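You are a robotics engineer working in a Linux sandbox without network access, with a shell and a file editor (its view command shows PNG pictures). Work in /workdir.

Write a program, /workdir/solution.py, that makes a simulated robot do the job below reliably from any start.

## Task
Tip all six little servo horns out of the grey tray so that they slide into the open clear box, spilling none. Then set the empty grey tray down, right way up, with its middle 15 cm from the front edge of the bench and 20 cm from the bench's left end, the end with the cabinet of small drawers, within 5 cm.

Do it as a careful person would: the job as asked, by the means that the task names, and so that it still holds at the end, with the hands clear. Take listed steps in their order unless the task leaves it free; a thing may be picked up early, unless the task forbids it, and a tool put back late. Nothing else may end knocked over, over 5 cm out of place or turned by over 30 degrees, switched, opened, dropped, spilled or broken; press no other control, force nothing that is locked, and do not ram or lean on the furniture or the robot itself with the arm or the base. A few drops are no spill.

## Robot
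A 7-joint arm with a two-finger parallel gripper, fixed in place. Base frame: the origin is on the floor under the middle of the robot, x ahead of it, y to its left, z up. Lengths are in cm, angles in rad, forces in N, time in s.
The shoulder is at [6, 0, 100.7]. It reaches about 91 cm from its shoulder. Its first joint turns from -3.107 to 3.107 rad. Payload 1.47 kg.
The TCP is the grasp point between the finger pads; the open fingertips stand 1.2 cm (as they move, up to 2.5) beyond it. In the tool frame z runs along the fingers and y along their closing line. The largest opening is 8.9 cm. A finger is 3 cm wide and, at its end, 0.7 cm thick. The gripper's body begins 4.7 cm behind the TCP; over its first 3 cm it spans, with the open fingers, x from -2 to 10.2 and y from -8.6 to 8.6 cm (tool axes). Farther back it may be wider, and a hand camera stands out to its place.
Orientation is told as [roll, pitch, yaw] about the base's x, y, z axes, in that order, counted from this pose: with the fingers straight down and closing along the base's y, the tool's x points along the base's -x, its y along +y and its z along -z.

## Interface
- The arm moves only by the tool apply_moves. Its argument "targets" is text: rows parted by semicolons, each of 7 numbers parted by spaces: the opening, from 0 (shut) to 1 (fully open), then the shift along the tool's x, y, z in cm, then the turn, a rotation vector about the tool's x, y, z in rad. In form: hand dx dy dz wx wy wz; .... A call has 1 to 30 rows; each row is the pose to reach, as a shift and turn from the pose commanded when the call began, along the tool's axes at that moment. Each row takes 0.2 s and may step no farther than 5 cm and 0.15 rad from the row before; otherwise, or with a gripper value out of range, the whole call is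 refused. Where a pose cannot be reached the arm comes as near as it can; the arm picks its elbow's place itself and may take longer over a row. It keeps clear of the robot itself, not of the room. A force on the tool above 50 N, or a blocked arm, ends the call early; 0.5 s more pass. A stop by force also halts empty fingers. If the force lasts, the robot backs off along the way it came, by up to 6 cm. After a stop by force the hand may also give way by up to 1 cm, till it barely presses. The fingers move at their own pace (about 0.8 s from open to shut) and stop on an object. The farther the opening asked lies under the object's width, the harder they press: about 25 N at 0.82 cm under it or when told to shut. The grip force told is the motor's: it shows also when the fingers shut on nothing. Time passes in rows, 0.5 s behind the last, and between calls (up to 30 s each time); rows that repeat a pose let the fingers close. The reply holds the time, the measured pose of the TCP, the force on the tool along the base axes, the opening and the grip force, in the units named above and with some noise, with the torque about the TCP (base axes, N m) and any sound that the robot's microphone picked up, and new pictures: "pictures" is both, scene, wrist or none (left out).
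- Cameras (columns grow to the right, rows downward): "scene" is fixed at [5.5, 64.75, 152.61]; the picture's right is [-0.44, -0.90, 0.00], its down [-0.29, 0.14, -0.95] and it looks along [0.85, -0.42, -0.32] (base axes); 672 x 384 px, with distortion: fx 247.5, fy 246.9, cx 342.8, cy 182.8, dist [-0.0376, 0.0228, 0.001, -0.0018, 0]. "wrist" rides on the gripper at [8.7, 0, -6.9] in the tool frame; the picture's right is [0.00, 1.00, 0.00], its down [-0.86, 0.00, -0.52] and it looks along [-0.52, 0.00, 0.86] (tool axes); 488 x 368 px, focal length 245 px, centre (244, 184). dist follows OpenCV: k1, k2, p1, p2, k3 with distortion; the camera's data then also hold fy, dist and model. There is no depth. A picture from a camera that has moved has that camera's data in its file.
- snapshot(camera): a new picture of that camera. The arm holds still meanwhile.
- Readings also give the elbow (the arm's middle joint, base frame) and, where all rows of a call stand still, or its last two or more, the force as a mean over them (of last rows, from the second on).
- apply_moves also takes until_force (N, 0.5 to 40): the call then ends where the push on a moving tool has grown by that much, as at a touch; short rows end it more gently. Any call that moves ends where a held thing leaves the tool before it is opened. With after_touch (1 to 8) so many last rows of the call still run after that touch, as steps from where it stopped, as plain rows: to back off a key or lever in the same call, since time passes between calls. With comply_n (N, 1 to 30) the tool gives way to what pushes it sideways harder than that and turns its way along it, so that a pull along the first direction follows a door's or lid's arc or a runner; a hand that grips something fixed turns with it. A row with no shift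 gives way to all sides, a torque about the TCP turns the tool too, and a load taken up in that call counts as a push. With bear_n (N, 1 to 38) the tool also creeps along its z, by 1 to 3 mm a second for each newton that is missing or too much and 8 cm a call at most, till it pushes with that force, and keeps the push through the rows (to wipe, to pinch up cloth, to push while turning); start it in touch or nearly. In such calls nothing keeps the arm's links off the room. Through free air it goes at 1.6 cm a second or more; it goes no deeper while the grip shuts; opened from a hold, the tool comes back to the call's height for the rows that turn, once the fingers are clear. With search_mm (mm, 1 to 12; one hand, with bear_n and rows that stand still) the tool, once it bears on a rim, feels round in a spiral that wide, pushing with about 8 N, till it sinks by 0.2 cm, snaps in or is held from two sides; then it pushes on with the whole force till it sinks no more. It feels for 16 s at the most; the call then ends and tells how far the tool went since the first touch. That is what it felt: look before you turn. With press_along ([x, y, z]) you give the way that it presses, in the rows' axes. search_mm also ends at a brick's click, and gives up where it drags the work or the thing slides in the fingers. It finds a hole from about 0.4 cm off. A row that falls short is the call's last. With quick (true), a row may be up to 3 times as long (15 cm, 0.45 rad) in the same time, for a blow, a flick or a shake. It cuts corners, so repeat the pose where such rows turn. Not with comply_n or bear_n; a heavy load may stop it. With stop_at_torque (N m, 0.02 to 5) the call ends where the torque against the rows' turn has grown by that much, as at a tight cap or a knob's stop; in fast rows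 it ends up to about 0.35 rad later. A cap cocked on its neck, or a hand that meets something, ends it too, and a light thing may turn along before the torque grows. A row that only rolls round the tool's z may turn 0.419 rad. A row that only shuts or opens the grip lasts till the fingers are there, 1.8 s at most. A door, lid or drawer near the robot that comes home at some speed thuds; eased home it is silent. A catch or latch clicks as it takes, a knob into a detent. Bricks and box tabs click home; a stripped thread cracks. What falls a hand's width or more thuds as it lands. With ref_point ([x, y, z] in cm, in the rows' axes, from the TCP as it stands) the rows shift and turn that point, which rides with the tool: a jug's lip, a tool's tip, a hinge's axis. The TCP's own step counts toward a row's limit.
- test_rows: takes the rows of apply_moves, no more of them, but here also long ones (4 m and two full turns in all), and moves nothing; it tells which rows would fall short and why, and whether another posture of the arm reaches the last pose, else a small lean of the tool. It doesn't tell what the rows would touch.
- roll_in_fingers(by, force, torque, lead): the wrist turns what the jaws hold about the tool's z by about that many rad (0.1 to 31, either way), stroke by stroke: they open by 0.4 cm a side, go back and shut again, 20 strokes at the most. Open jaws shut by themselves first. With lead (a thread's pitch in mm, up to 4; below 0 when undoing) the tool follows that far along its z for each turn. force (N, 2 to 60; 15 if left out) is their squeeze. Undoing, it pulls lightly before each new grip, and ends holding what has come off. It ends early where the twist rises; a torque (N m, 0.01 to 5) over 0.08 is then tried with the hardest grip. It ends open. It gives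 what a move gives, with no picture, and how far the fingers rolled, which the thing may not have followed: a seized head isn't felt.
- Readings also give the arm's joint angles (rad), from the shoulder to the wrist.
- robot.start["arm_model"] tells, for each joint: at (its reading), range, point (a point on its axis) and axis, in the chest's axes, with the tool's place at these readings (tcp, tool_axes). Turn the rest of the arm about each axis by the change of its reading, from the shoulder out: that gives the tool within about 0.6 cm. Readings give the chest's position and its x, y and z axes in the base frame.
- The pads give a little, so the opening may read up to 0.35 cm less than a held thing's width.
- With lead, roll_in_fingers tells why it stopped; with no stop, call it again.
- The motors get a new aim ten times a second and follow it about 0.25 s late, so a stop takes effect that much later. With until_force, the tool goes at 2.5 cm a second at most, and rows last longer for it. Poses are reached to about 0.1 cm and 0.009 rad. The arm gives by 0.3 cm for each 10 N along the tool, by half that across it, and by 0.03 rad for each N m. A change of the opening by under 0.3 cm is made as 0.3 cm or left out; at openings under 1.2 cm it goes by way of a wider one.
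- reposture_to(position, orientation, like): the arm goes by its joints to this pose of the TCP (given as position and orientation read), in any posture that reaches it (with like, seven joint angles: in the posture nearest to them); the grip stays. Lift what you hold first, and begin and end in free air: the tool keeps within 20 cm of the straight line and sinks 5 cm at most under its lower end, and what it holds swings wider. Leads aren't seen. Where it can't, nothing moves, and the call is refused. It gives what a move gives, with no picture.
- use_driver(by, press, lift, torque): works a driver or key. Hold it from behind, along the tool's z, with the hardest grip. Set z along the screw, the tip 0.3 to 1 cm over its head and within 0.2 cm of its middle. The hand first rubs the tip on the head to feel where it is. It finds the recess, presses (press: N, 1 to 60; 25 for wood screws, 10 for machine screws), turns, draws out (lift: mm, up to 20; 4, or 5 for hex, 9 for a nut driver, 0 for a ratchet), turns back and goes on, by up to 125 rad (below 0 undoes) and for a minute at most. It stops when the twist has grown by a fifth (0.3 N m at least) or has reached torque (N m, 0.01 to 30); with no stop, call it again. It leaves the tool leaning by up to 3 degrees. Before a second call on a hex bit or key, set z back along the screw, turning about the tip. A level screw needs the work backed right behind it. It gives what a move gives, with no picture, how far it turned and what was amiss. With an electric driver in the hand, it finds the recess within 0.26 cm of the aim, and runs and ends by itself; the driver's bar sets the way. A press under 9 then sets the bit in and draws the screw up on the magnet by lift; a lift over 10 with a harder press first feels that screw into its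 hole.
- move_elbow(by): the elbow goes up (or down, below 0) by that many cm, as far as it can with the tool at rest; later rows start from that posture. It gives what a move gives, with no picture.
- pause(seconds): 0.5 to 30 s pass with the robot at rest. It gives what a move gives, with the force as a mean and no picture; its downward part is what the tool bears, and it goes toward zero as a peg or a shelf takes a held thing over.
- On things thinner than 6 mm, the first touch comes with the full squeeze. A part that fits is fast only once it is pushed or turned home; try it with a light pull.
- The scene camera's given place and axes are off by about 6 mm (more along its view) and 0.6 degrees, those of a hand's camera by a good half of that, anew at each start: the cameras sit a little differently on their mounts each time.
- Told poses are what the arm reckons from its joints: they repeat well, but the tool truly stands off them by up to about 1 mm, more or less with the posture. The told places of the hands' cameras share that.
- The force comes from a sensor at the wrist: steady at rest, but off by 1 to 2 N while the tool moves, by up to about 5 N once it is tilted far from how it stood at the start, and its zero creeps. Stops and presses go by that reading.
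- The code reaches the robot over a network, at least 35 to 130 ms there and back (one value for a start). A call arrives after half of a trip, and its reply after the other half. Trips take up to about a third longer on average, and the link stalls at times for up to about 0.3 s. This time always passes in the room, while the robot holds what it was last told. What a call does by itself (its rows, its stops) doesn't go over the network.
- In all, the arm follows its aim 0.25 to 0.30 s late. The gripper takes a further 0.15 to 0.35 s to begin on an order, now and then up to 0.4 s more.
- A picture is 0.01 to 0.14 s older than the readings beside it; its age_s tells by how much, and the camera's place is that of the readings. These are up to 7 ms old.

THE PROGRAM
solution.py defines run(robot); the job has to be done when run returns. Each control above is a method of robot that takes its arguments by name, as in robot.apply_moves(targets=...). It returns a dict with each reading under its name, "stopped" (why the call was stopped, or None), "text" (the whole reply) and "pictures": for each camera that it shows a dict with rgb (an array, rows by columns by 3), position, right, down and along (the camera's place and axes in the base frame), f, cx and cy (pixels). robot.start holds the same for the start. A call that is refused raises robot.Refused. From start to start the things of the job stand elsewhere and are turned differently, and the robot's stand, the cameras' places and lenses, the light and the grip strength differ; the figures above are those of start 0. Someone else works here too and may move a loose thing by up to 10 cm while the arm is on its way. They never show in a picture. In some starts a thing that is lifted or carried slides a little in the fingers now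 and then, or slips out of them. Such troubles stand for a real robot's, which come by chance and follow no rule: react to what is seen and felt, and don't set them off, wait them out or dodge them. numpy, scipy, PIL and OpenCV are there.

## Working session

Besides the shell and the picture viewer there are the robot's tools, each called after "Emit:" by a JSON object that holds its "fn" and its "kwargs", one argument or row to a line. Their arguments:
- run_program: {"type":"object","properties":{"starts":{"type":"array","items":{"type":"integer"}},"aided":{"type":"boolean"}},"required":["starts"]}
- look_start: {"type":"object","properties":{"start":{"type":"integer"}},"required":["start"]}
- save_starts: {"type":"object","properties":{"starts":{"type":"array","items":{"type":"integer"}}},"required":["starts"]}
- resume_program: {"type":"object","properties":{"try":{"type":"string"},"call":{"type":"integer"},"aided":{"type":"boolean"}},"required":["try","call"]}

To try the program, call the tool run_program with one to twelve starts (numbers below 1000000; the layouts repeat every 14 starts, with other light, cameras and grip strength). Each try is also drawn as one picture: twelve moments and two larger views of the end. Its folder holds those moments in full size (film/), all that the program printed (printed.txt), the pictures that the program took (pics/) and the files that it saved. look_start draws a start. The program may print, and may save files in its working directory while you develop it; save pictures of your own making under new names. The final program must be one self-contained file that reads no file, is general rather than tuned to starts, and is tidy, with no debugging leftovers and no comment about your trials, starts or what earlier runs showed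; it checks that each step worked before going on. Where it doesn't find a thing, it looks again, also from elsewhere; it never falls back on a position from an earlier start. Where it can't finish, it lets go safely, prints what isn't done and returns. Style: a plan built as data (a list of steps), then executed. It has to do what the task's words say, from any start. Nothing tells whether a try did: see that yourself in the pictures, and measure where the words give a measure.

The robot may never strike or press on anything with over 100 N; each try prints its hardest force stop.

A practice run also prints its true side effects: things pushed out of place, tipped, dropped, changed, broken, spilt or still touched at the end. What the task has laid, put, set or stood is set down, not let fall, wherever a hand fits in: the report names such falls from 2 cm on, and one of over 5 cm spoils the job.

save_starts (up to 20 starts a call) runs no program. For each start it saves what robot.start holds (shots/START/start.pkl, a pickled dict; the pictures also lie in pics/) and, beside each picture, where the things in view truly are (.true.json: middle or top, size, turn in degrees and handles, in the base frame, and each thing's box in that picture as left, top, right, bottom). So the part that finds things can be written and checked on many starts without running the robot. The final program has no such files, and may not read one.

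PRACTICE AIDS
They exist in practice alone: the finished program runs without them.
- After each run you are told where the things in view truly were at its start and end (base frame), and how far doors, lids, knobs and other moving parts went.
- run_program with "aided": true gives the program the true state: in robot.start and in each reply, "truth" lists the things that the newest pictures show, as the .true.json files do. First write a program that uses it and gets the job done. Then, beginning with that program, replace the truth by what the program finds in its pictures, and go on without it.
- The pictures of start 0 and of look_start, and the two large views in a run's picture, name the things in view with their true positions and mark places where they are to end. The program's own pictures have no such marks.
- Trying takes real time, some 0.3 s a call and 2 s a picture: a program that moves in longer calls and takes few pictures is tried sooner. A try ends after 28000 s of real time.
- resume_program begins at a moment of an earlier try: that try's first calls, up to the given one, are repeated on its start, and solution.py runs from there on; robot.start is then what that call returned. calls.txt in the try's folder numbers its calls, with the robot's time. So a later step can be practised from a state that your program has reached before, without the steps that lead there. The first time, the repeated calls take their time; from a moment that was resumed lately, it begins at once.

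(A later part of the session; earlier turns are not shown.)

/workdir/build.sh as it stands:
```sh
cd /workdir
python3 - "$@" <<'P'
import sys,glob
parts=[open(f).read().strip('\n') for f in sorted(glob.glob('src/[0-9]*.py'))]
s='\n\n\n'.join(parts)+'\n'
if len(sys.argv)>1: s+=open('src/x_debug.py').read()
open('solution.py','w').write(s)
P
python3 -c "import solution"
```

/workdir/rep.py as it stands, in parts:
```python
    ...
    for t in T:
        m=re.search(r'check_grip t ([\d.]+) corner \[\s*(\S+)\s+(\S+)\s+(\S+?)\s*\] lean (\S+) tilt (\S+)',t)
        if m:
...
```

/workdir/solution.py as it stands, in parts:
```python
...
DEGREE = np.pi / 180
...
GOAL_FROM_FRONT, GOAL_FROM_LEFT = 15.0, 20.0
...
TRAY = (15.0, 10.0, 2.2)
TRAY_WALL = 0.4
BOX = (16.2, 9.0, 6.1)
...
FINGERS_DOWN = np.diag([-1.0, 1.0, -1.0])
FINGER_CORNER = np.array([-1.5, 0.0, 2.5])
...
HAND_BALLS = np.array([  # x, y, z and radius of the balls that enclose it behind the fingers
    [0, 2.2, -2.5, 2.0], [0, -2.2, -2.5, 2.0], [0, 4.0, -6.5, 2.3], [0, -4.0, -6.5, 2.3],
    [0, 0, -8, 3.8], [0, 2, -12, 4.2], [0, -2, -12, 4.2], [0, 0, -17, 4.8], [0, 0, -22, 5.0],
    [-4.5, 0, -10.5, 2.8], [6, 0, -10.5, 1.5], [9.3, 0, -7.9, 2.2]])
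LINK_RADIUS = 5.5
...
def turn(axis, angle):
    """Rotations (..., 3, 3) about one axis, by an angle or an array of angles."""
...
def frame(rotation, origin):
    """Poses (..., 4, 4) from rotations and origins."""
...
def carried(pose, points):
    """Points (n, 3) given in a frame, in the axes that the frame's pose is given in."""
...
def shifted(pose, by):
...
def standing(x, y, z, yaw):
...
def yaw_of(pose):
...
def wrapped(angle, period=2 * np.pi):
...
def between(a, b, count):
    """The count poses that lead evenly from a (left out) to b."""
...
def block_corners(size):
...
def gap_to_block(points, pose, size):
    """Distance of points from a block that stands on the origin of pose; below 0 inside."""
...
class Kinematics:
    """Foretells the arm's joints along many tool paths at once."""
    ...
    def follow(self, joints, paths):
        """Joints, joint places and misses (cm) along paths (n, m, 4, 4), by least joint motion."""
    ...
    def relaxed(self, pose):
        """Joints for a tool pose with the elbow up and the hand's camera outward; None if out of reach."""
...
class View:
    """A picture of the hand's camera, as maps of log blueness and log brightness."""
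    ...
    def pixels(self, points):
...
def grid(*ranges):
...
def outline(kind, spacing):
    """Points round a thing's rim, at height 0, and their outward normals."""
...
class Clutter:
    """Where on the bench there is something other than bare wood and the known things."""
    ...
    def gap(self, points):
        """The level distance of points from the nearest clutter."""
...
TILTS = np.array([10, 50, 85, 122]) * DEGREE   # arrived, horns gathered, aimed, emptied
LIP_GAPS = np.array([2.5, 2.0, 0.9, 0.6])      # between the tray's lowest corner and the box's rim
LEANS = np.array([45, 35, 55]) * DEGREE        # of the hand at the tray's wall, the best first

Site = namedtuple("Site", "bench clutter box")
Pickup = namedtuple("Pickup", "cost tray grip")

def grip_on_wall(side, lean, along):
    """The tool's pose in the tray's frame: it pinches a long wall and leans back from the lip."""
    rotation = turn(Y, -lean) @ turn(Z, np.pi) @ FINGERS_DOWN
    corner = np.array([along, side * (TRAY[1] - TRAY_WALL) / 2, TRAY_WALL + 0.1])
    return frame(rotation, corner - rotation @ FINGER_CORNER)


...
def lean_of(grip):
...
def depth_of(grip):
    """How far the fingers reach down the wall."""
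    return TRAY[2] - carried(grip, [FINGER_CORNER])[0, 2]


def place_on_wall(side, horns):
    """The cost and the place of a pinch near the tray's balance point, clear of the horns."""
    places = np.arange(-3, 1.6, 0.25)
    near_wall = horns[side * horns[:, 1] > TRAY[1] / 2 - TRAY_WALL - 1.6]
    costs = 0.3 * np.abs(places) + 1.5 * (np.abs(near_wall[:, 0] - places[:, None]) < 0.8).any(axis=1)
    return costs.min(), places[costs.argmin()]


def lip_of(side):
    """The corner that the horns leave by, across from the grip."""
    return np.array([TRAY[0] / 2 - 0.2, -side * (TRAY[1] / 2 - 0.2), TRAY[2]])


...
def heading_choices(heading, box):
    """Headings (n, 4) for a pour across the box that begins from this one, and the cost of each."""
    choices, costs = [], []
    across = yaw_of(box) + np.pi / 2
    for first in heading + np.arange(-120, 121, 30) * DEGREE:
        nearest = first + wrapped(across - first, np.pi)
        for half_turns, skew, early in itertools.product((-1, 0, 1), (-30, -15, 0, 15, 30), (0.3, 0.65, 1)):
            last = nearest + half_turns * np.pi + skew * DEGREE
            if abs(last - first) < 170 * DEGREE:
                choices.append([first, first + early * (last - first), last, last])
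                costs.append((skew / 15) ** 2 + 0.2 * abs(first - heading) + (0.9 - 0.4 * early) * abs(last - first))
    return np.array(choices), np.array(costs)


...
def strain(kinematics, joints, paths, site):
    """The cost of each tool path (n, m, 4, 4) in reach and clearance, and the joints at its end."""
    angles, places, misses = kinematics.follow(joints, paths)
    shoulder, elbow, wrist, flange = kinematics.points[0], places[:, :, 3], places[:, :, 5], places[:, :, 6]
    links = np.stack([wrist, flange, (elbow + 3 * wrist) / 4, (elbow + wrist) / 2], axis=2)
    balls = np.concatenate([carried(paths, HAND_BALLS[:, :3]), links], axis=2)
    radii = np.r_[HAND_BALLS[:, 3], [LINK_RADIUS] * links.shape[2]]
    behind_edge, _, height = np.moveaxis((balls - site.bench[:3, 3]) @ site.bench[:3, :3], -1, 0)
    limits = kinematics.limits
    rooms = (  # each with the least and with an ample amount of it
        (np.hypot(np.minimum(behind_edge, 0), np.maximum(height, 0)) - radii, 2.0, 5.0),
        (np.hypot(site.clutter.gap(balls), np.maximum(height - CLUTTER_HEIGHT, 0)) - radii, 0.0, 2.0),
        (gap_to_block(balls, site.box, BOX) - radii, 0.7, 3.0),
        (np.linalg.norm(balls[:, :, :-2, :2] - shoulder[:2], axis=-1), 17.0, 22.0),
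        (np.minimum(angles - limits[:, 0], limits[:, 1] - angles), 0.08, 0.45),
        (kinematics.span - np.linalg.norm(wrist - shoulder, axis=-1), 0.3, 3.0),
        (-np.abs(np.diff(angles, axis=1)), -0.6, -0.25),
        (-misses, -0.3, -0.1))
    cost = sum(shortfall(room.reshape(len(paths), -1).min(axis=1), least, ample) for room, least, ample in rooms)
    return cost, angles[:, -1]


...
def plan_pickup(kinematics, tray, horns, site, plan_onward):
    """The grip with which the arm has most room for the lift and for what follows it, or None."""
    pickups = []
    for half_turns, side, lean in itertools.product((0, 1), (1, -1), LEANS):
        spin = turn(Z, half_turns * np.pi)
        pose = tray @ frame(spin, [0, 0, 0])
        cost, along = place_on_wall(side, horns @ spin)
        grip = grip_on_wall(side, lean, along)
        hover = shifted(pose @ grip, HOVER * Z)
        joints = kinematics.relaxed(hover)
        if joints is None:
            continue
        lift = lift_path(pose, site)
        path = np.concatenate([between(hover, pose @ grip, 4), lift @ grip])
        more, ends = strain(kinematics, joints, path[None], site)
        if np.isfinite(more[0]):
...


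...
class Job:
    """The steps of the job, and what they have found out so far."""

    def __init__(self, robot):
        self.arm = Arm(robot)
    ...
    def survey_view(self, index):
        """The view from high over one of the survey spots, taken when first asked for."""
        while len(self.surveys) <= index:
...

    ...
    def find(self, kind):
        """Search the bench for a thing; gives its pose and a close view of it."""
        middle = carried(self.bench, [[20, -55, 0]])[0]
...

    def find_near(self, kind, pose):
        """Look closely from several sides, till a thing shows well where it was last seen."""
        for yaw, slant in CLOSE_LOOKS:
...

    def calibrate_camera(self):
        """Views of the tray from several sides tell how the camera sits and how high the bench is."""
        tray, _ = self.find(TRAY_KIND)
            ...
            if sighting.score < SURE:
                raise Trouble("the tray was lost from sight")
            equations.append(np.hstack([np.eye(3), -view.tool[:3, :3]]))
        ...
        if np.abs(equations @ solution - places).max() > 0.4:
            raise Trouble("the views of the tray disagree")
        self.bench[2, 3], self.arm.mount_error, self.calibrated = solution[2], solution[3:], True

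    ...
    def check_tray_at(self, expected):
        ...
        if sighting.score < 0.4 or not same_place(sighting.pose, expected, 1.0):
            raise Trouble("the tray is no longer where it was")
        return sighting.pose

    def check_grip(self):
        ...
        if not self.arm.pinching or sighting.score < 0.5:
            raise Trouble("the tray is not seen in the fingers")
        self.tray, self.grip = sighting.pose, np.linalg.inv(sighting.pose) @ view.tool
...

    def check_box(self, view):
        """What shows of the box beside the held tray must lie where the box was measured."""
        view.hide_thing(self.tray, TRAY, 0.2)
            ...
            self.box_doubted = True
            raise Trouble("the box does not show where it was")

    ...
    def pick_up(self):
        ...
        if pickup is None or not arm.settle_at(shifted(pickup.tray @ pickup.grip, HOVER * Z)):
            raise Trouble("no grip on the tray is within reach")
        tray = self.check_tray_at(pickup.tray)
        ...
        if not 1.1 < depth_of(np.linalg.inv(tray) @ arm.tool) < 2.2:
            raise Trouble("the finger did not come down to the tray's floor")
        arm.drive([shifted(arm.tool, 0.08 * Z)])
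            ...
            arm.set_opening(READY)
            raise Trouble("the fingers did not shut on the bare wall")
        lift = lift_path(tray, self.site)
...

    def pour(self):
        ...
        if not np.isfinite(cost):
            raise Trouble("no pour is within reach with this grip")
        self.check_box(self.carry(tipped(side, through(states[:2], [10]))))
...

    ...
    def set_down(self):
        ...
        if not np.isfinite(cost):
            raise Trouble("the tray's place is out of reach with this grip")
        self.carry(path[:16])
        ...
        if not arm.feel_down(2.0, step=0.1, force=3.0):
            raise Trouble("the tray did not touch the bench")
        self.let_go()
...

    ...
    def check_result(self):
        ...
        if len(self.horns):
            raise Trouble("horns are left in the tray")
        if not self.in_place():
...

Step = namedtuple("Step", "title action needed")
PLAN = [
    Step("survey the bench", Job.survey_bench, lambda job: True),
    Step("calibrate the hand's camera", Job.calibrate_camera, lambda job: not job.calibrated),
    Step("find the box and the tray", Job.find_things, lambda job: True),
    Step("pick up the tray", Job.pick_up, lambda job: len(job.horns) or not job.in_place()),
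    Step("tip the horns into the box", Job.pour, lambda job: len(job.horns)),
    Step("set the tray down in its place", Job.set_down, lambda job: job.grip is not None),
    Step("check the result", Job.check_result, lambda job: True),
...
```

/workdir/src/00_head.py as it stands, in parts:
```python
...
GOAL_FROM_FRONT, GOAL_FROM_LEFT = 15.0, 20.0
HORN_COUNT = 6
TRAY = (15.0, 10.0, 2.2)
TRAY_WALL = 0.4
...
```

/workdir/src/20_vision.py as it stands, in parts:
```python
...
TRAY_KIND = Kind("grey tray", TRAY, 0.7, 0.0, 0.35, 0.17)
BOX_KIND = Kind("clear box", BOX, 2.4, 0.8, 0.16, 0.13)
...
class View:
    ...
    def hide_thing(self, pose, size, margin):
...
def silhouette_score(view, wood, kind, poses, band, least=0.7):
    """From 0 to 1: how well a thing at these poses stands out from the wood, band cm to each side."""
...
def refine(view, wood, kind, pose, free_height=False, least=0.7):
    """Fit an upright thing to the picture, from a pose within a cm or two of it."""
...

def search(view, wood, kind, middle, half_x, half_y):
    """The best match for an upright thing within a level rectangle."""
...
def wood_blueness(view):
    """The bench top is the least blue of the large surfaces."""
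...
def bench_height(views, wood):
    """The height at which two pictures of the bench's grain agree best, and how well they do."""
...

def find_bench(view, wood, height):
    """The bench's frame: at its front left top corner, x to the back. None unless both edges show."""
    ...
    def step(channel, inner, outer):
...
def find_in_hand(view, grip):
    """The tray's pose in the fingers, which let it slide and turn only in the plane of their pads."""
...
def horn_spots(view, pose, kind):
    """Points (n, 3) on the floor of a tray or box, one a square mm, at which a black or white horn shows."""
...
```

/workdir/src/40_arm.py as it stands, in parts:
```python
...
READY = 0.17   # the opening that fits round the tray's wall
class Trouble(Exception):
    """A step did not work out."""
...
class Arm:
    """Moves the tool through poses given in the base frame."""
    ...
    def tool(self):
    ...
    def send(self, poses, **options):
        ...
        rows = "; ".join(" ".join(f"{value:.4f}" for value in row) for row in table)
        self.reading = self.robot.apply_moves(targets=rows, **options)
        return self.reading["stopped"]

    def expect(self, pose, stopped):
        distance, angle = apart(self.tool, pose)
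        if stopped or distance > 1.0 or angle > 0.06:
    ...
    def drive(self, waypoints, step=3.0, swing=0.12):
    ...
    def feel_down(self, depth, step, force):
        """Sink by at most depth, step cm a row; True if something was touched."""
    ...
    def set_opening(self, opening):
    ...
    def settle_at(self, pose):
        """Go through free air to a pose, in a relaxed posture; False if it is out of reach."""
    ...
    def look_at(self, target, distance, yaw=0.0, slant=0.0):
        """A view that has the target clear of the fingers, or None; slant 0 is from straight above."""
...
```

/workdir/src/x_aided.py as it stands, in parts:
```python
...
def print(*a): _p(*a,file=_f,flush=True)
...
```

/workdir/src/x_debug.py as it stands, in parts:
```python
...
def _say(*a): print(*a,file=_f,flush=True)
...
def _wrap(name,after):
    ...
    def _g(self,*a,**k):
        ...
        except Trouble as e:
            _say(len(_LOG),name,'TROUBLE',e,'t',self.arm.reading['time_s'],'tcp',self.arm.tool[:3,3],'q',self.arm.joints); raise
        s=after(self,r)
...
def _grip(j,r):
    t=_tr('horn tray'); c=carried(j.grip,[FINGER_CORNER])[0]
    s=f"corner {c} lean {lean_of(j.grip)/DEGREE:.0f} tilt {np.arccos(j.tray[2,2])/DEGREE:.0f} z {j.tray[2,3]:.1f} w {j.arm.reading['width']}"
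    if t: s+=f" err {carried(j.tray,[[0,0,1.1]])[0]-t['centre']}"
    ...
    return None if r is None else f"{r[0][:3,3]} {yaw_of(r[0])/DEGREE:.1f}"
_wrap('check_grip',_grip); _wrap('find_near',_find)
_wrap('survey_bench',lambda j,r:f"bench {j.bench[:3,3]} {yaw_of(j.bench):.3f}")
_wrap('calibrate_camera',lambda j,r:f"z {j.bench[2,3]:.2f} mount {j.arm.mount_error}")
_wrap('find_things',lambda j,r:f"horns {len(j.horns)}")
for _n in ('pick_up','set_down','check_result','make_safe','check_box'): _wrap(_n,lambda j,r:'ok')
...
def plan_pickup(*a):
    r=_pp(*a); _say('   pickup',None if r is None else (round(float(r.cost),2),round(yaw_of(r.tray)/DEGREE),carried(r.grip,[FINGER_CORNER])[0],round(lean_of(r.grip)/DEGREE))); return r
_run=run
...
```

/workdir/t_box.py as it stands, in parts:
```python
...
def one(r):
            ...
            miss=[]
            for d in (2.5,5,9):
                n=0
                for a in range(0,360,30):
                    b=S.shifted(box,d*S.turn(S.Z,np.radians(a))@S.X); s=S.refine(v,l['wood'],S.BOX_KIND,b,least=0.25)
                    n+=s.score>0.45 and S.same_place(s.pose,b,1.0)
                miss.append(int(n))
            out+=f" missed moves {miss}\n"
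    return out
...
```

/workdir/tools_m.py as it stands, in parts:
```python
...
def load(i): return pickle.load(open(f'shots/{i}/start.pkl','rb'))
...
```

```bash
cd /workdir && cp -r src src_v1 && cat > src/30_planning.py <<'P'
# ---------------------------------------------------------------- planning

CLUTTER_HEIGHT = 6.5         # allowed for whatever else stands near the bench's front
LOW, HIGH = 3.0, BOX[2] + 2.5   # of the carried tray's underside: over bare bench, and over the box
HOVER = 9.0                  # of the hand over its grip, for a last look
FALL_LINE = 30 * DEGREE      # between the tray's long side and the way that the horns slide
LIP_BACK = 1.5               # of the lip, behind the box's middle
TILTS = np.array([10, 50, 85, 122]) * DEGREE   # arrived, horns gathered, aimed, emptied
LIP_GAPS = np.array([2.5, 2.0, 0.9, 0.7])      # between the tray's lowest corner and the box's rim
LEANS = np.array([45, 35, 55]) * DEGREE        # of the hand at the tray's wall, the best first
UNFIT = 1000.0               # the cost of a path that lacks the least room

Site = namedtuple("Site", "bench clutter box")
Pickup = namedtuple("Pickup", "cost tray grip")


def grip_on_wall(side, lean, along):
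    """The tool's pose in the tray's frame: it pinches a long wall and leans back from the lip."""
    rotation = turn(Y, -lean) @ turn(Z, np.pi) @ FINGERS_DOWN
    corner = np.array([along, side * (TRAY[1] - TRAY_WALL) / 2, TRAY_WALL + 0.1])
    return frame(rotation, corner - rotation @ FINGER_CORNER)


def side_of(grip):
    return np.sign(grip[1, 3])


def depth_of(grip):
    """How far the fingers reach down the wall."""
    return TRAY[2] - carried(grip, [FINGER_CORNER])[0, 2]


def place_on_wall(side, horns):
    """The cost and the place of a pinch near the tray's balance point, clear of the horns."""
    places = np.arange(-3, 2.1, 0.25)
    near_wall = horns[side * horns[:, 1] > TRAY[1] / 2 - TRAY_WALL - 1.6]
    costs = 0.3 * np.abs(places) + 3 * (np.abs(near_wall[:, 0] - places[:, None]) < 0.8).any(axis=1)
    return costs.min(), places[costs.argmin()]


def lip_of(side):
    """The corner that the horns leave by, across from the grip."""
    return np.array([TRAY[0] / 2 - 0.2, -side * (TRAY[1] / 2 - 0.2), TRAY[2]])


def tipped(side, states):
    """Tray poses for states (..., 5): the lip's x and y, the tray's least z, heading and tilt."""
    rotation = turn(Z, states[..., 3]) @ turn(Y, states[..., 4]) @ turn(Z, side * FALL_LINE)
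    lip = states[..., :3] + TRAY[2] * np.maximum(np.cos(states[..., 4:]), 0) * Z
    return frame(rotation, lip - rotation @ lip_of(side))


def state_of(side, tray):
    axes = tray[:3, :3] @ turn(Z, -side * FALL_LINE)
    heading, tilt = np.arctan2(-axes[0, 1], axes[1, 1]), np.arctan2(-axes[2, 0], axes[2, 2])
    return np.r_[carried(tray, [lip_of(side)])[0] - TRAY[2] * max(np.cos(tilt), 0) * Z, heading, tilt]


def legs_of(side, states, counts):
    """The legs of a way through states (..., k, 5), as counts[i] tray poses on leg i."""
    legs = []
    for i, count in enumerate(counts):
        part = np.arange(1, count + 1)[:, None] / count
        legs.append(tipped(side, states[..., i, None, :] * (1 - part) + states[..., i + 1, None, :] * part))
    return legs


def on_bench(site, points):
    """Points in the bench's frame."""
    return (points - site.bench[:3, 3]) @ site.bench[:3, :3]


def clutter_room(site, points):
    above = np.maximum(points[..., 2] - site.bench[2, 3] - CLUTTER_HEIGHT, 0)
    return np.hypot(site.clutter.gap(points), above)


def tray_room(site, trays):
    """The gap between trays (..., 4, 4) and the box or the clutter, whichever is nearer."""
    floor = grid(np.linspace(-0.5, 0.5, 7), np.linspace(-0.5, 0.5, 5), [0.0]).reshape(-1, 3) * TRAY
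    points = carried(trays, np.vstack([floor, block_corners(TRAY)]))
    return np.minimum(gap_to_block(points, site.box, BOX), clutter_room(site, points)).min(axis=-1)


def edge_cost(site, trays, margin):
    """Grows as the tray's middle comes nearer than margin to the bench's edges."""
    behind, left, _ = np.moveaxis(on_bench(site, trays[..., :3, 3]), -1, 0)
    return np.maximum(margin - np.minimum(behind, -left), 0)


def shortfall(room, least, ample):
    """A cost for each row of rooms: 0 if all are ample, growing as one shrinks, UNFIT below the least."""
    room = room.reshape(len(room), -1).min(axis=1)
    return 5 * np.maximum((ample - room) / (ample - least), 0) ** 2 + UNFIT * (room < least)


def strain(kinematics, joints, paths, site):
    """The cost of each tool path (n, m, 4, 4) in reach and clearance, and the joints at its end."""
    angles, places, misses = kinematics.follow(joints, paths)
    shoulder, elbow, wrist, flange = kinematics.points[0], places[:, :, 3], places[:, :, 5], places[:, :, 6]
    links = np.stack([wrist, flange, (elbow + 3 * wrist) / 4, (elbow + wrist) / 2], axis=2)
    balls = np.concatenate([carried(paths, HAND_BALLS[:, :3]), links], axis=2)
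    radii = np.r_[HAND_BALLS[:, 3], [LINK_RADIUS] * links.shape[2]]
    behind, _, height = np.moveaxis(on_bench(site, balls), -1, 0)
    limits = kinematics.limits
    rooms = (  # each with the least and with an ample amount of it
        (np.hypot(np.minimum(behind, 0), np.maximum(height, 0)) - radii, 1.5, 4.5),
        (clutter_room(site, balls) - radii, 0.0, 2.0),
        (gap_to_block(balls, site.box, BOX) - radii, 0.7, 3.0),
        (np.linalg.norm(balls[:, :, :-2, :2] - shoulder[:2], axis=-1), 17.0, 22.0),
        (np.minimum(angles - limits[:, 0], limits[:, 1] - angles), 0.08, 0.45),
        (kinematics.span - np.linalg.norm(wrist - shoulder, axis=-1), 0.3, 3.0),
        (-np.abs(np.diff(angles, axis=1)), -0.6, -0.25),
        (-misses, -0.3, -0.1))
    return sum(shortfall(*room) for room in rooms), angles[:, -1]


def lift_path(tray, site):
    """Tray poses: just off the bench, then away from its edge and from the box."""
    shifts = np.array([[x, y, 1.5] for x in (0, -2, 2, 4, 6) for y in (0, -2, 2)])
    choices = shifted(tray, shifts)
    costs = (2 * np.maximum(2.5 - tray_room(site, choices), 0) + edge_cost(site, choices, 11)
             + 0.2 * np.linalg.norm(shifts[:, :2], axis=1))
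    return choices[[0, costs.argmin()]]


def heading_choices(heading, box):
    """Headings (n, 4) for a pour across the box that begins from this one, and the cost of each."""
    choices, costs = [], []
    across = yaw_of(box) + np.pi / 2
    for first in heading + np.arange(-120, 121, 30) * DEGREE:
        nearest = first + wrapped(across - first, np.pi)
        for half_turns, skew, early in itertools.product((-1, 0, 1), (-30, -15, 0, 15, 30), (0.3, 0.65, 1)):
            last = nearest + half_turns * np.pi + skew * DEGREE
            if abs(last - first) < 170 * DEGREE:
                choices.append([first, first + early * (last - first), last, last])
                costs.append((skew / 15) ** 2 + 0.2 * abs(first - heading)
                             + (0.9 - 0.4 * early) * abs(last - first))
    return np.array(choices), np.array(costs)


def plan_pour(kinematics, joints, grip, tray, site):
    """The cost and the legs of the best pour: rise, bring, and one leg to each further one of TILTS."""
    side, box = side_of(grip), site.box
    now = state_of(side, tray)
    risen = np.r_[now[:2], site.bench[2, 3] + HIGH, now[3], 0]
    headings, costs = heading_choices(now[3], box)
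    last = headings[:, -1:]
    columns = (box[0, 3] - LIP_BACK * np.cos(last), box[1, 3] - LIP_BACK * np.sin(last),
               box[2, 3] + BOX[2] + LIP_GAPS, headings, TILTS)
    states = np.concatenate([np.broadcast_to([now, risen], (len(headings), 2, 5)),
                             np.stack(np.broadcast_arrays(*columns), axis=-1)], axis=1)
    paths = np.concatenate(legs_of(side, states, (2, 12, 12, 12, 6)), axis=1)
    costs += strain(kinematics, joints, paths @ grip, site)[0] + 0.4 * edge_cost(site, paths, 6).max(axis=1)
    return costs.min(), legs_of(side, states[costs.argmin()], (5, 10, 14, 10, 18))


def plan_placing(kinematics, joints, grip, tray, site, places, place_costs):
    """The cost and the legs of the best way to one of the places: rise, clear the box, arrive, sink."""
    side = side_of(grip)
    now = state_of(side, tray)
    states, costs = [], []
    turns = np.arange(-160, 161, 20) * DEGREE
    shapes = [(LOW, 0.5), (HIGH, 0.6), (HIGH, 1.0)]   # the height of travel, and for how much of the way
    for (place, cost), angle, (height, share) in itertools.product(zip(places, place_costs), turns, shapes):
        heading = now[3] + angle
        end = np.r_[place + turn(Z, heading + side * FALL_LINE) @ lip_of(side) * [1, 1, 0], heading, 0]
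        risen = np.r_[now[:2], max(now[2], place[2] + height), now[3], min(now[4], TILTS[1])]
        clear = risen + share * (end - risen)
        clear[2] = place[2] + height
        states.append([now, risen, clear, end + [0, 0, LOW, 0, 0], end])
        costs.append(cost + 0.5 * abs(angle) + 0.1 * height * share)
    states = np.array(states)
    paths = np.concatenate(legs_of(side, states, (3, 12, 8, 1)), axis=1)
    room = tray_room(site, paths)
    costs += (strain(kinematics, joints, paths @ grip, site)[0] + 0.4 * edge_cost(site, paths, 6).max(axis=1)
              + shortfall(room[:, 3:], 0.8, 2.0) + shortfall(room[:, -1], 1.0, 4.0))
    return costs.min(), legs_of(side, states[costs.argmin()], (3, 12, 8, 1))


def goal_of(bench):
    return carried(bench, [[GOAL_FROM_FRONT, -GOAL_FROM_LEFT, 0]])[0]


def plan_to_goal(kinematics, joints, grip, tray, site):
    shifts = np.array([[0, 0, 0], [-2, 0, 0], [2, 0, 0], [0, 2, 0], [-1.4, 1.4, 0]])
    return plan_placing(kinematics, joints, grip, tray, site, goal_of(site.bench) + shifts,
                        np.linalg.norm(shifts, axis=1))


def plan_to_free_place(kinematics, joints, grip, tray, site):
    left = on_bench(site, tray[:3, 3])[1]
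    places = grid([11.0, 17.0], np.minimum(left + np.arange(-16, 33, 8), -12), [0.0]).reshape(-1, 3)
    places = carried(site.bench, places)
    return plan_placing(kinematics, joints, grip, tray, site, places,
                        0.3 * np.linalg.norm(places[:, :2] - tray[:2, 3], axis=1))


def plan_pickup(kinematics, tray, horns, site, plan_onward):
    """The grip with which the arm has most room for the lift and for what follows it, or None."""
    pickups = []
    for half_turns, side, lean in itertools.product((0, 1), (1, -1), LEANS):
        spin = turn(Z, half_turns * np.pi)
        pose = tray @ frame(spin, [0, 0, 0])
        cost, along = place_on_wall(side, horns @ spin)
        grip = grip_on_wall(side, lean, along)
        hover = shifted(pose @ grip, HOVER * Z)
        joints = kinematics.relaxed(hover)
        if joints is None:
            continue
        lift = lift_path(pose, site)
        path = np.concatenate([between(hover, pose @ grip, 4), lift @ grip])
        more, ends = strain(kinematics, joints, path[None], site)
        if more[0] < UNFIT:
            cost += more[0] + plan_onward(kinematics, ends[0], grip, lift[-1], site)[0]
            pickups.append(Pickup(cost + abs(lean - LEANS[0]) / (10 * DEGREE), pose, grip))
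    return min((pickup for pickup in pickups if pickup.cost < UNFIT), key=lambda p: p.cost, default=None)
P
cat > t_plan2.py <<'P'
import pickle,sys,glob,time,numpy as np
import solution as S
from multiprocessing import Pool
np.set_printoptions(precision=1,suppress=True,linewidth=190)
def setup(r):
    L=pickle.load(open(r+'/out.pkl','rb')); n=int(r.split('start')[-1])
    st=pickle.load(open(f'shots/{n%14}/start.pkl','rb')); K=S.Kinematics(st)
    l=[l for l in L if l['box'] is not None][0]
    t=[t for t in L[2]['truth'] if t['name']=='horn tray'][0]
    tray=S.standing(*t['centre'][:2],l['bench'][2,3],np.radians(t['yaw']))
    views=[S.View(x['pic'],x['tool']) for x in L[:2]]
    cl=S.Clutter(views,l['wood'],l['bench'],[(tray,S.TRAY),(l['box'],S.BOX)])
    return K,tray,S.Site(l['bench'],cl,l['box'])
def chain(K,tray,site):
    t0=time.process_time()
    p=S.plan_pickup(K,tray,np.zeros((0,3)),site,S.plan_pour)
    if p is None: return 'NO PICKUP'
    t1=time.process_time()
    q=K.relaxed(S.shifted(p.tray@p.grip,S.HOVER*S.Z)); lift=S.lift_path(p.tray,site)
    go=lambda q,path:K.follow(q,(path@p.grip)[None])[0][0,-1]
    q=go(q,np.concatenate([p.tray[None],lift]))
    c,legs=S.plan_pour(K,q,p.grip,lift[-1],site)
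    qa=go(q,np.concatenate(legs[:2])); cp,lp=S.plan_to_free_place(K,qa,p.grip,legs[1][-1],site)
    edge=S.on_bench(site,np.concatenate(legs)[:,:3,3])[:,0].min()
    q=go(q,np.concatenate(legs[:3]))
    t2=time.process_time(); c2,l2=S.plan_to_goal(K,q,p.grip,legs[2][-1],site); t3=time.process_time()
    side=S.side_of(p.grip)
    return f"pick {p.cost:5.1f} pour {c:5.1f} edge {edge:4.1f} place {c2:6.1f} clear {S.state_of(side,l2[1][-1])*[1,1,1,57.3,57.3]} park {cp:6.1f} {lp[-1][-1][:2,3]} t {t1-t0:.1f} {t3-t2:.1f}"
def one(r): return f"{r[5:]:12s} "+chain(*setup(r))
R=['runs/008_start14','runs/008_start15','runs/008_start16','runs/008_start17','runs/008_start18','runs/008_start19','runs/008_start20','runs/008_start21','runs/008_start22','runs/007_start9','runs/007_start10','runs/007_start11','runs/008_start12','runs/008_start13']
if __name__=='__main__':
    with Pool(2) as p: print('\n'.join(p.map(one,R)))
P
bash build.sh; export OMP_NUM_THREADS=1; time python3 t_plan2.py
```

```text
008_start14  pick   2.4 pour   0.8 edge  9.6 place    1.1 clear [61.8  2.1 88.7 75.4 20. ] park    9.2 [ 56.2 -11.5] t 1.5 0.1
008_start15  pick   1.5 pour   0.4 edge  6.1 place    1.6 clear [ 62.6  -4.6  88.5 -82.5  20. ] park    4.3 [61.6  3.8] t 0.5 0.1
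008_start16  pick   2.0 pour   1.0 edge 11.6 place    2.0 clear [  70.8   -2.    88.4 -104.9   20. ] park    4.5 [72.5  2.4] t 1.0 0.1
008_start17  pick   2.3 pour   0.7 edge 11.7 place    1.1 clear [ 59.2   5.2  88.5 108.8  20. ] park   10.8 [56.2  2.3] t 1.3 0.1
008_start18  pick   4.1 pour   3.0 edge 13.2 place    1.8 clear [  65.6  -10.5   88.7 -111.1   20. ] park    5.9 [ 67.1 -12.2] t 1.0 0.1
008_start19  pick   5.1 pour   2.1 edge  6.5 place    2.5 clear [ 66.9  -9.1  88.5 -71.5  20. ] park    7.7 [61.4 -5.8] t 0.5 0.1
008_start20  pick   1.3 pour   0.2 edge 10.4 place    2.0 clear [  57.1   -4.8   88.6 -126.1   20. ] park    6.7 [62.1 -9.3] t 1.3 0.1
008_start21  pick   3.6 pour   2.5 edge  7.5 place    2.1 clear [  59.1   -5.6   88.6 -108.4   20. ] park    6.8 [62.3  1. ] t 1.2 0.1
008_start22  pick   4.6 pour   3.0 edge  2.7 place    1.8 clear [  66.2   -4.6   88.5 -117.1   20. ] park    3.4 [ 71.8 -14.6] t 0.9 0.1
007_start9   pick   3.3 pour   1.7 edge 13.0 place    1.6 clear [  64.5    1.7   88.5 -119.9   20. ] park    5.0 [67.3  4.2] t 0.9 0.1
007_start10  pick   6.2 pour   4.6 edge 15.7 place    3.7 clear [ 68.7   0.8  88.7 -86.1  20. ] park    5.7 [61.2  1.9] t 0.8 0.1
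007_start11  pick   2.3 pour   1.2 edge  3.9 place    1.6 clear [63.7 -3.1 88.4 81.  20. ] park   10.6 [ 60.9 -18. ] t 0.8 0.1
008_start12  pick   2.5 pour   1.4 edge  9.8 place    2.1 clear [ 68.5   7.6  88.7 -64.2  20. ] park    6.4 [60.9 20.8] t 1.1 0.1
008_start13  pick   2.5 pour   0.9 edge  8.8 place    1.1 clear [ 64.6   3.6  88.6 104.6  20. ] park    8.4 [61.2 -3.1] t 1.0 0.1
real	0m11.857s
user	0m20.764s
sys	0m0.767s
```

```bash
cd /workdir && cat > src/50_job.py <<'P'
# ---------------------------------------------------------------- the job

SURE = 0.6         # the score from which a thing counts as seen
FIRM_DEPTH = 1.1   # with less of the wall between the fingers, the tray is put down and taken anew
SURVEY_SPOTS = [(60, 8), (68, -14), (52, 25), (72, 20), (54, -35), (45, 0)]       # x, y of the places looked at
CLOSE_LOOKS = [(0.0, 0.0), (0.7, 0.35), (-0.7, 0.35), (0.0, 0.55), (0.0, -0.2)]   # yaw, slant
CALIBRATION_LOOKS = [(1.1, 0.0), (0.0, 0.4), (-1.1, 0.0), (0.0, -0.25)]


def same_place(a, b, within):
    return (np.linalg.norm(a[:3, 3] - b[:3, 3]) < within
            and abs(wrapped(yaw_of(a) - yaw_of(b), np.pi)) < within / 7)


class Job:
    """The steps of the job, and what they have found out so far."""

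    def __init__(self, robot):
        self.arm = Arm(robot)
        self.surveys = []
        self.wood = self.bench = self.site = self.tray = None
        self.horns = None                    # the spots in the tray at which horns were last seen
        self.first_grip = self.grip = None   # the tool in the tray's frame: as taken, and now
        self.calibrated = self.box_doubted = self.box_filled = self.set_in_place = False

    # Looking.

    def survey_view(self, index):
        """The view from high over one of the survey spots, taken when first asked for."""
        while len(self.surveys) <= index:
            spot = np.r_[SURVEY_SPOTS[len(self.surveys)], self.arm.kinematics.points[0, 2] - 20]
            view = self.arm.look_at(spot, 52)
            if view is None:
                raise Trouble("a place to look from is out of reach")
            self.surveys.append(view)
        return self.surveys[index]

    def find_bench(self):
        self.arm.set_opening(READY)
        self.surveys = []
        for index in range(1, len(SURVEY_SPOTS)):
            views = [self.survey_view(index - 1), self.survey_view(index)]
            self.wood = wood_blueness(views[0])
            height, agreement = bench_height(views, self.wood)
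            found = [bench_frame(view, self.wood, height) for view in self.surveys] if agreement > 0.4 else []
            self.bench = next((bench for bench in found if bench is not None), None)
            if self.bench is not None:
                return
        raise Trouble("its front left corner does not show")

    def find(self, kind):
        """Search the bench for a thing; gives its pose and a close view of it."""
        middle = carried(self.bench, [[20, -55, 0]])[0]
        for first in range(0, len(SURVEY_SPOTS), 2):
            sightings = [search(self.survey_view(first + i), self.wood, kind, middle, 21, 54) for i in (0, 1)]
            for sighting in sorted(sightings, key=lambda sighting: -sighting.score):
                found = sighting.score > 0.4 and self.find_near(kind, sighting.pose)
                if found:
                    return found
        raise Trouble(f"the {kind.name} is not seen standing on the bench")

    def find_near(self, kind, pose):
        """Look closely from several sides, till a thing shows well where it was last seen."""
        for yaw, slant in CLOSE_LOOKS:
            view = self.arm.look_at(pose[:3, 3], 26 + kind.size[2], yaw, slant)
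            sighting = view and search(view, self.wood, kind, pose[:3, 3], 12, 12)
            if sighting and sighting.score > SURE:
                if same_place(sighting.pose, pose, 3.0):
                    return sighting.pose, view
                pose = sighting.pose
        return None

    def calibrate_camera(self):
        """Views of the tray from several sides tell how the camera sits and how high the bench is."""
        tray, _ = self.find(TRAY_KIND)
        equations, places = [np.hstack([np.zeros((3, 3)), 0.1 * np.eye(3)])], [np.zeros(3)]
        for yaw, slant in CALIBRATION_LOOKS:
            view = self.arm.look_at(tray[:3, 3], 26, yaw, slant)
            sighting = view and refine(view, self.wood, TRAY_KIND, tray, free_height=True)
            if sighting and sighting.score > SURE:
                equations.append(np.hstack([np.eye(3), -view.tool[:3, :3]]))
                places.append(sighting.pose[:3, 3])
        if len(places) < 4:
            raise Trouble("the tray was lost from sight")
        equations, places = np.vstack(equations), np.concatenate(places)
        solution = np.linalg.lstsq(equations, places, rcond=None)[0]
        if np.abs(equations @ solution - places).max() > 0.4:
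            raise Trouble("the views of the tray disagree")
        self.bench[2, 3], self.arm.mount_error, self.calibrated = solution[2], solution[3:], True

    def find_things(self):
        box, view = self.find(BOX_KIND)
        self.box_filled = len(horn_spots(view, box, BOX_KIND)) > 0
        self.box_doubted = self.box_doubted and same_place(box, self.site.box, 0.7)
        self.tray, view = self.find(TRAY_KIND)
        self.horns = horn_spots(view, self.tray, TRAY_KIND)
        self.set_in_place &= np.linalg.norm(self.tray[:3, 3] - goal_of(self.bench)) < 3.0
        clutter = Clutter(self.surveys, self.wood, self.bench, [(self.tray, TRAY), (box, BOX)])
        self.site = Site(self.bench, clutter, box)

    def check_tray_at(self, expected):
        """The standing tray's pose as seen from where the hand is, if it hasn't been moved."""
        sighting = refine(self.arm.view(), self.wood, TRAY_KIND, expected, least=0.5)
        if sighting.score < 0.4 or not same_place(sighting.pose, expected, 1.0):
            raise Trouble("the tray is no longer where it was")
        return sighting.pose

    def check_box(self, view):
        """What shows of the box beside the held tray must lie where the box was measured."""
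        view.hide_thing(self.tray, TRAY, 0.2)
        if not self.box_doubted and not shows_at(view, self.wood, BOX_KIND, self.site.box):
            self.box_doubted = True
            raise Trouble("the box does not show where it was")

    def check_result(self):
        self.surveys = []
        self.find_things()
        if len(self.horns) or not self.set_in_place:
            raise Trouble("the tray does not stand empty in its place")

    # Handling.

    def carry(self, trays, strict=True, **pace):
        """Lead the tray through poses, then measure anew how it sits in the fingers; gives the view."""
        self.arm.drive(np.asarray(trays) @ self.grip, **pace)
        view = self.arm.view()
        sighting = find_in_hand(view, self.first_grip)
        if self.arm.pinching and sighting.score > 0.5:
            self.grip = np.linalg.inv(sighting.pose) @ view.tool
        elif strict or not self.arm.pinching:
            raise Trouble("the tray is not seen in the fingers")
        self.tray = view.tool @ np.linalg.inv(self.grip)
        if strict and depth_of(self.grip) < FIRM_DEPTH and self.tray[2, 2] > np.cos(40 * DEGREE):
            raise Trouble("the tray has slid in the fingers")
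        return view

    def pick_up(self):
        arm = self.arm
        onward = plan_pour if len(self.horns) else plan_to_goal
        pickup = plan_pickup(arm.kinematics, self.tray, self.horns, self.site, onward)
        if pickup is None or not arm.settle_at(shifted(pickup.tray @ pickup.grip, HOVER * Z)):
            raise Trouble("no grip on the tray is within reach")
        tray = self.check_tray_at(pickup.tray)
        arm.drive([shifted(tray @ pickup.grip, 2.7 * Z)], step=2.0)
        tray = self.check_tray_at(tray)
        arm.drive([shifted(tray @ pickup.grip, 2.5 * Z)])
        if not arm.feel_down(1.7, step=0.3, force=3.0):
            arm.feel_down(1.4, step=0.08, force=2.0)
        if not FIRM_DEPTH + 0.2 < depth_of(np.linalg.inv(tray) @ arm.tool) < TRAY[2] + 0.1:
            raise Trouble("the finger did not come down to the tray's floor")
        arm.drive([shifted(arm.tool, 0.08 * Z)])
        self.first_grip = self.grip = np.linalg.inv(tray) @ arm.tool
        self.set_in_place = False
        arm.set_opening(0)
        if not arm.pinching or arm.reading["width"] > 1.5 * TRAY_WALL:
            arm.set_opening(READY)
            raise Trouble("the fingers did not shut on the bare wall")
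        self.carry(lift_path(tray, self.site), step=0.7)

    def pour(self):
        arm = self.arm
        cost, (rise, bring, gather, aim, empty) = plan_pour(arm.kinematics, arm.joints, self.grip,
                                                            self.tray, self.site)
        if cost >= UNFIT:
            raise Trouble("no pour is within reach with this grip")
        self.carry(rise)
        self.check_box(self.carry(bring))
        for leg in (*np.split(gather, 2), *np.split(aim, 2), empty):
            self.carry(leg)
        view = self.carry(np.concatenate([empty[-2::-2], aim[::-2], gather[-1:]]), swing=0.14)
        self.horns = horn_spots(view, self.tray, TRAY_KIND)
        if len(self.horns):
            raise Trouble("horns are left in the tray")

    def set_down(self, plan, strict):
        """Stand the tray on the bench and let go; only if strict is a poor grip or path a trouble."""
        arm = self.arm
        self.tray = arm.tool @ np.linalg.inv(self.grip)
        cost, (rise, clear, arrive, sink) = plan(arm.kinematics, arm.joints, self.grip, self.tray, self.site)
        if strict and cost >= UNFIT:
            raise Trouble("the tray's place is out of reach with this grip")
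        self.carry(np.concatenate([rise, clear]), strict)
        self.carry(arrive, strict=False)
        self.carry(shifted(sink, 1.3 * Z), strict=False)
        if not arm.feel_down(self.finger_height(), step=0.1, force=3.0):
            raise Trouble("the tray did not touch the bench")
        if (arm.tool @ np.linalg.inv(self.grip))[2, 3] > self.bench[2, 3] + 0.9:
            raise Trouble("the tray met something above the bench")
        self.let_go()

    def put_in_place(self):
        self.set_down(plan_to_goal, strict=True)
        self.set_in_place = True

    def finger_height(self):
        return carried(self.arm.tool, [FINGER_CORNER])[0, 2] - self.bench[2, 3]

    def let_go(self):
        self.arm.set_opening(READY)
        self.first_grip = self.grip = None
        if self.bench is not None:
            self.arm.drive([shifted(self.arm.tool, np.clip(24 - self.finger_height(), 0, 12) * Z)], step=2.0)

    def make_safe(self):
        """After a trouble: stand the tray on the bench if it is still held, and take the hand away."""
        self.surveys = []
        for _ in range(2):
            if self.arm.pinching:
                attempt("put the tray aside", self.set_down, plan_to_free_place, False)
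        if self.arm.pinching:
            self.arm.feel_down(self.finger_height(), step=0.2, force=4.0)
        self.let_go()

    def shortcomings(self):
        """What is not done, as far as the last pictures tell."""
        faults = {"the tray has not been emptied": self.horns is None or len(self.horns) > 0,
                  "no horns are seen in the box": not self.box_filled,
                  "the tray has not been set down in its place": not self.set_in_place}
        return [fault for fault, holds in faults.items() if holds]


def attempt(title, action, *arguments):
    """Do one thing; if it doesn't work out, say why and give False."""
    try:
        action(*arguments)
    except Trouble as trouble:
        print(f"Could not {title}: {trouble}.")
        return False
    return True


Step = namedtuple("Step", "title action needed")
PLAN = [
    Step("find the bench", Job.find_bench, lambda job: job.bench is None),
    Step("calibrate the hand's camera", Job.calibrate_camera, lambda job: not job.calibrated),
    Step("find the box and the tray", Job.find_things, lambda job: True),
    Step("pick up the tray", Job.pick_up, lambda job: len(job.horns) or not job.set_in_place),
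    Step("tip the horns into the box", Job.pour, lambda job: len(job.horns)),
    Step("set the tray down in its place", Job.put_in_place, lambda job: job.grip is not None),
    Step("confirm the result", Job.check_result, lambda job: True),
]
ROUNDS = 12   # after a trouble the plan begins again, leaving out the steps that are no longer needed


def run(robot):
    job = Job(robot)
    for _ in range(ROUNDS):
        if all(attempt(step.title, step.action, job) for step in PLAN if step.needed(job)):
            break
        attempt("take the hand away", job.make_safe)
    faults = job.shortcomings()
    print(f"Not done: {'; '.join(faults)}." if faults
          else "Done: the tray stands empty in its place, and horns lie in the box.")
P
python3 - <<'P'
p='src/20_vision.py'; s=open(p).read()
s=s.replace('def find_bench(','def bench_frame(')
s=s.replace('''def search(view''','''def shows_at(view, wood, kind, pose):
    """Whether the visible part of a thing's outline fits a pose, and no pose near it much better."""
    score = silhouette_score(view, wood, kind, pose, 0.6, least=0.15)
    return score > max(0.4, 0.75 * refine(view, wood, kind, pose, least=0.15).score)


def search(view''')
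open(p,'w').write(s)
p='src/40_arm.py'; s=open(p).read()
s=s.replace('''        self.reading = self.robot.apply_moves(targets=rows, **options)
''','''        try:
            self.reading = self.robot.apply_moves(targets=rows, **options)
        except self.robot.Refused as refusal:
            raise Trouble(f"a move was refused ({refusal})") from refusal
''')
open(p,'w').write(s)
p='src/00_head.py'; s=open(p).read()
s=s.replace('HORN_COUNT = 6\n','')
open(p,'w').write(s)
p='src/x_debug.py'; s=open(p).read()
s=s.replace("_wrap('check_grip',_grip)","_wrap('carry',_grip)").replace("'survey_bench'","'find_bench'").replace("lean_of(j.grip)","np.arctan2(j.grip[0,2],-j.grip[2,2])").replace("lean_of(r.grip)","np.arctan2(r.grip[0,2],-r.grip[2,2])")
s=s.replace("""            _say(len(_LOG),name,'TROUBLE'""","""            if name=='carry' and 'slid' in str(e): _say(len(_LOG),name,'t',self.arm.reading['time_s'],_grip(self,None))
            _say(len(_LOG),name,'TROUBLE'""")
s=s.replace("f\"horns {len(j.horns)}\"","f\"horns {len(j.horns)} box {j.box_filled}\"")
open(p,'w').write(s)
s=open('rep.py').read().replace('check_grip t','carry t'); open('rep.py','w').write(s)
s=open('t_box.py').read()
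s=s.replace('''b=S.shifted(box,d*S.turn(S.Z,np.radians(a))@S.X); s=S.refine(v,l['wood'],S.BOX_KIND,b,least=0.25)
                    n+=s.score>0.45 and S.same_place(s.pose,b,1.0)''','''b=S.shifted(box,d*S.turn(S.Z,np.radians(a))@S.X)
                    n+=S.shows_at(v,l['wood'],S.BOX_KIND,b)''').replace('f" missed moves','f" ok {S.shows_at(v,l[\'wood\'],S.BOX_KIND,box)} missed moves').replace("(2.5,5,9)","(1.5,2.5,5,9)")
open('t_box.py','w').write(s)
P
bash build.sh dbg; python3 t_box.py 'runs/00[78]_*'
```

```text
007_start1     13 score 0.89 off 0.12 0.01 seen 0.43 ok True missed moves [0, 1, 0, 0]
007_start10    13 score 0.76 off 0.15 0.05 seen 0.27 ok True missed moves [1, 1, 1, 0]
007_start11    13 score 0.82 off 0.07 0.03 seen 0.23 ok True missed moves [0, 0, 0, 0]
007_start2     13 score 0.89 off 0.13 0.01 seen 0.27 ok True missed moves [0, 0, 0, 0]
007_start3     13 score 0.89 off 0.12 0.05 seen 0.20 ok True missed moves [0, 0, 0, 0]
007_start4     13 score 0.69 off 1.53 0.00 seen 0.37 ok False missed moves [3, 1, 0, 0]
007_start5     13 score 0.92 off 0.04 0.01 seen 0.43 ok True missed moves [1, 1, 1, 1]
007_start6     13 score 0.75 off 0.06 0.00 seen 0.47 ok True missed moves [0, 0, 0, 0]
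007_start8     14 score 0.79 off 0.07 0.00 seen 0.40 ok True missed moves [0, 1, 0, 0]
007_start9     13 score 0.50 off 0.17 0.03 seen 0.13 ok True missed moves [0, 1, 0, 0]
007_start9     25 score 0.90 off 0.25 0.00 seen 0.27 ok True missed moves [2, 1, 0, 0]
008_start12    13 score 0.85 off 0.30 0.03 seen 0.40 ok True missed moves [0, 1, 0, 0]
008_start13    13 score 0.96 off 0.13 0.01 seen 0.27 ok True missed moves [1, 0, 0, 0]
008_start14    13 score 0.92 off 0.61 0.01 seen 0.30 ok True missed moves [1, 0, 1, 0]
008_start15    13 score 0.91 off 0.16 0.00 seen 0.43 ok True missed moves [0, 1, 0, 0]
008_start16    13 score 0.86 off 0.16 0.01 seen 0.53 ok True missed moves [0, 0, 0, 0]
008_start17    13 score 0.92 off 0.13 0.01 seen 0.23 ok True missed moves [0, 0, 0, 0]
008_start18    13 score 0.72 off 0.93 0.03 seen 0.37 ok False missed moves [1, 1, 0, 0]
008_start19    13 score 0.93 off 0.05 0.01 seen 0.40 ok True missed moves [2, 1, 1, 0]
008_start20    13 score 0.71 off 0.09 0.01 seen 0.50 ok True missed moves [0, 0, 0, 0]
008_start21    13 score 0.93 off 0.14 0.00 seen 0.20 ok False missed moves [1, 1, 1, 0]
008_start22    13 score 0.80 off 0.03 0.00 seen 0.27 ok True missed moves [0, 1, 1, 0]
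008_start7     13 score 0.94 off 0.11 0.00 seen 0.40 ok True missed moves [1, 1, 1, 0]
```

```bash
cd /workdir && python3 - <<'P' 2>&1 | grep -v Warn
import pickle,cv2,numpy as np
import solution as S
ims=[];ims2=[]
for r,i in (('007_start4',13),('008_start21',13),('008_start14',13)):
    L=pickle.load(open(f'runs/{r}/out.pkl','rb')); l=L[i]; wood=l['wood']
    v=S.View(l['pic'],l['tool'],l['mount']); kind=S.BOX_KIND; t=S.find_in_hand(v,l['first_grip']).pose; v.hide_thing(t,S.TRAY,0.2)
    print(S.silhouette_score(v,wood,kind,l['box'],0.6,0.15),S.refine(v,wood,kind,l['box'],least=0.15).score)
    b=np.nan_to_num(v.blue-wood); bm=cv2.applyColorMap(np.clip((b+0.1)*500,0,255).astype(np.uint8),cv2.COLORMAP_TURBO)[...,::-1].copy()
    im=l['pic']['rgb'].copy(); rim,n=S.outline(kind,0.6)
    for x in (im,bm):
        for p in v.pixels(S.carried(l['box'],rim+6.1*S.Z)): cv2.circle(x,tuple(p.astype(int)),1,(255,0,0),-1)
        for p in v.pixels(S.carried(l['box'],rim-0.8*n)): cv2.circle(x,tuple(p.astype(int)),1,(255,255,255),-1)
    ims.append(im); ims2.append(bm)
cv2.imwrite('a.png',np.vstack([np.hstack(ims),np.hstack(ims2)])[...,::-1])
P
```

```text
0.35187734257091174 0.6907255432822488
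0.6664154132207235 0.9453451633453369
0.8368492126464844 0.9249410629272461
```

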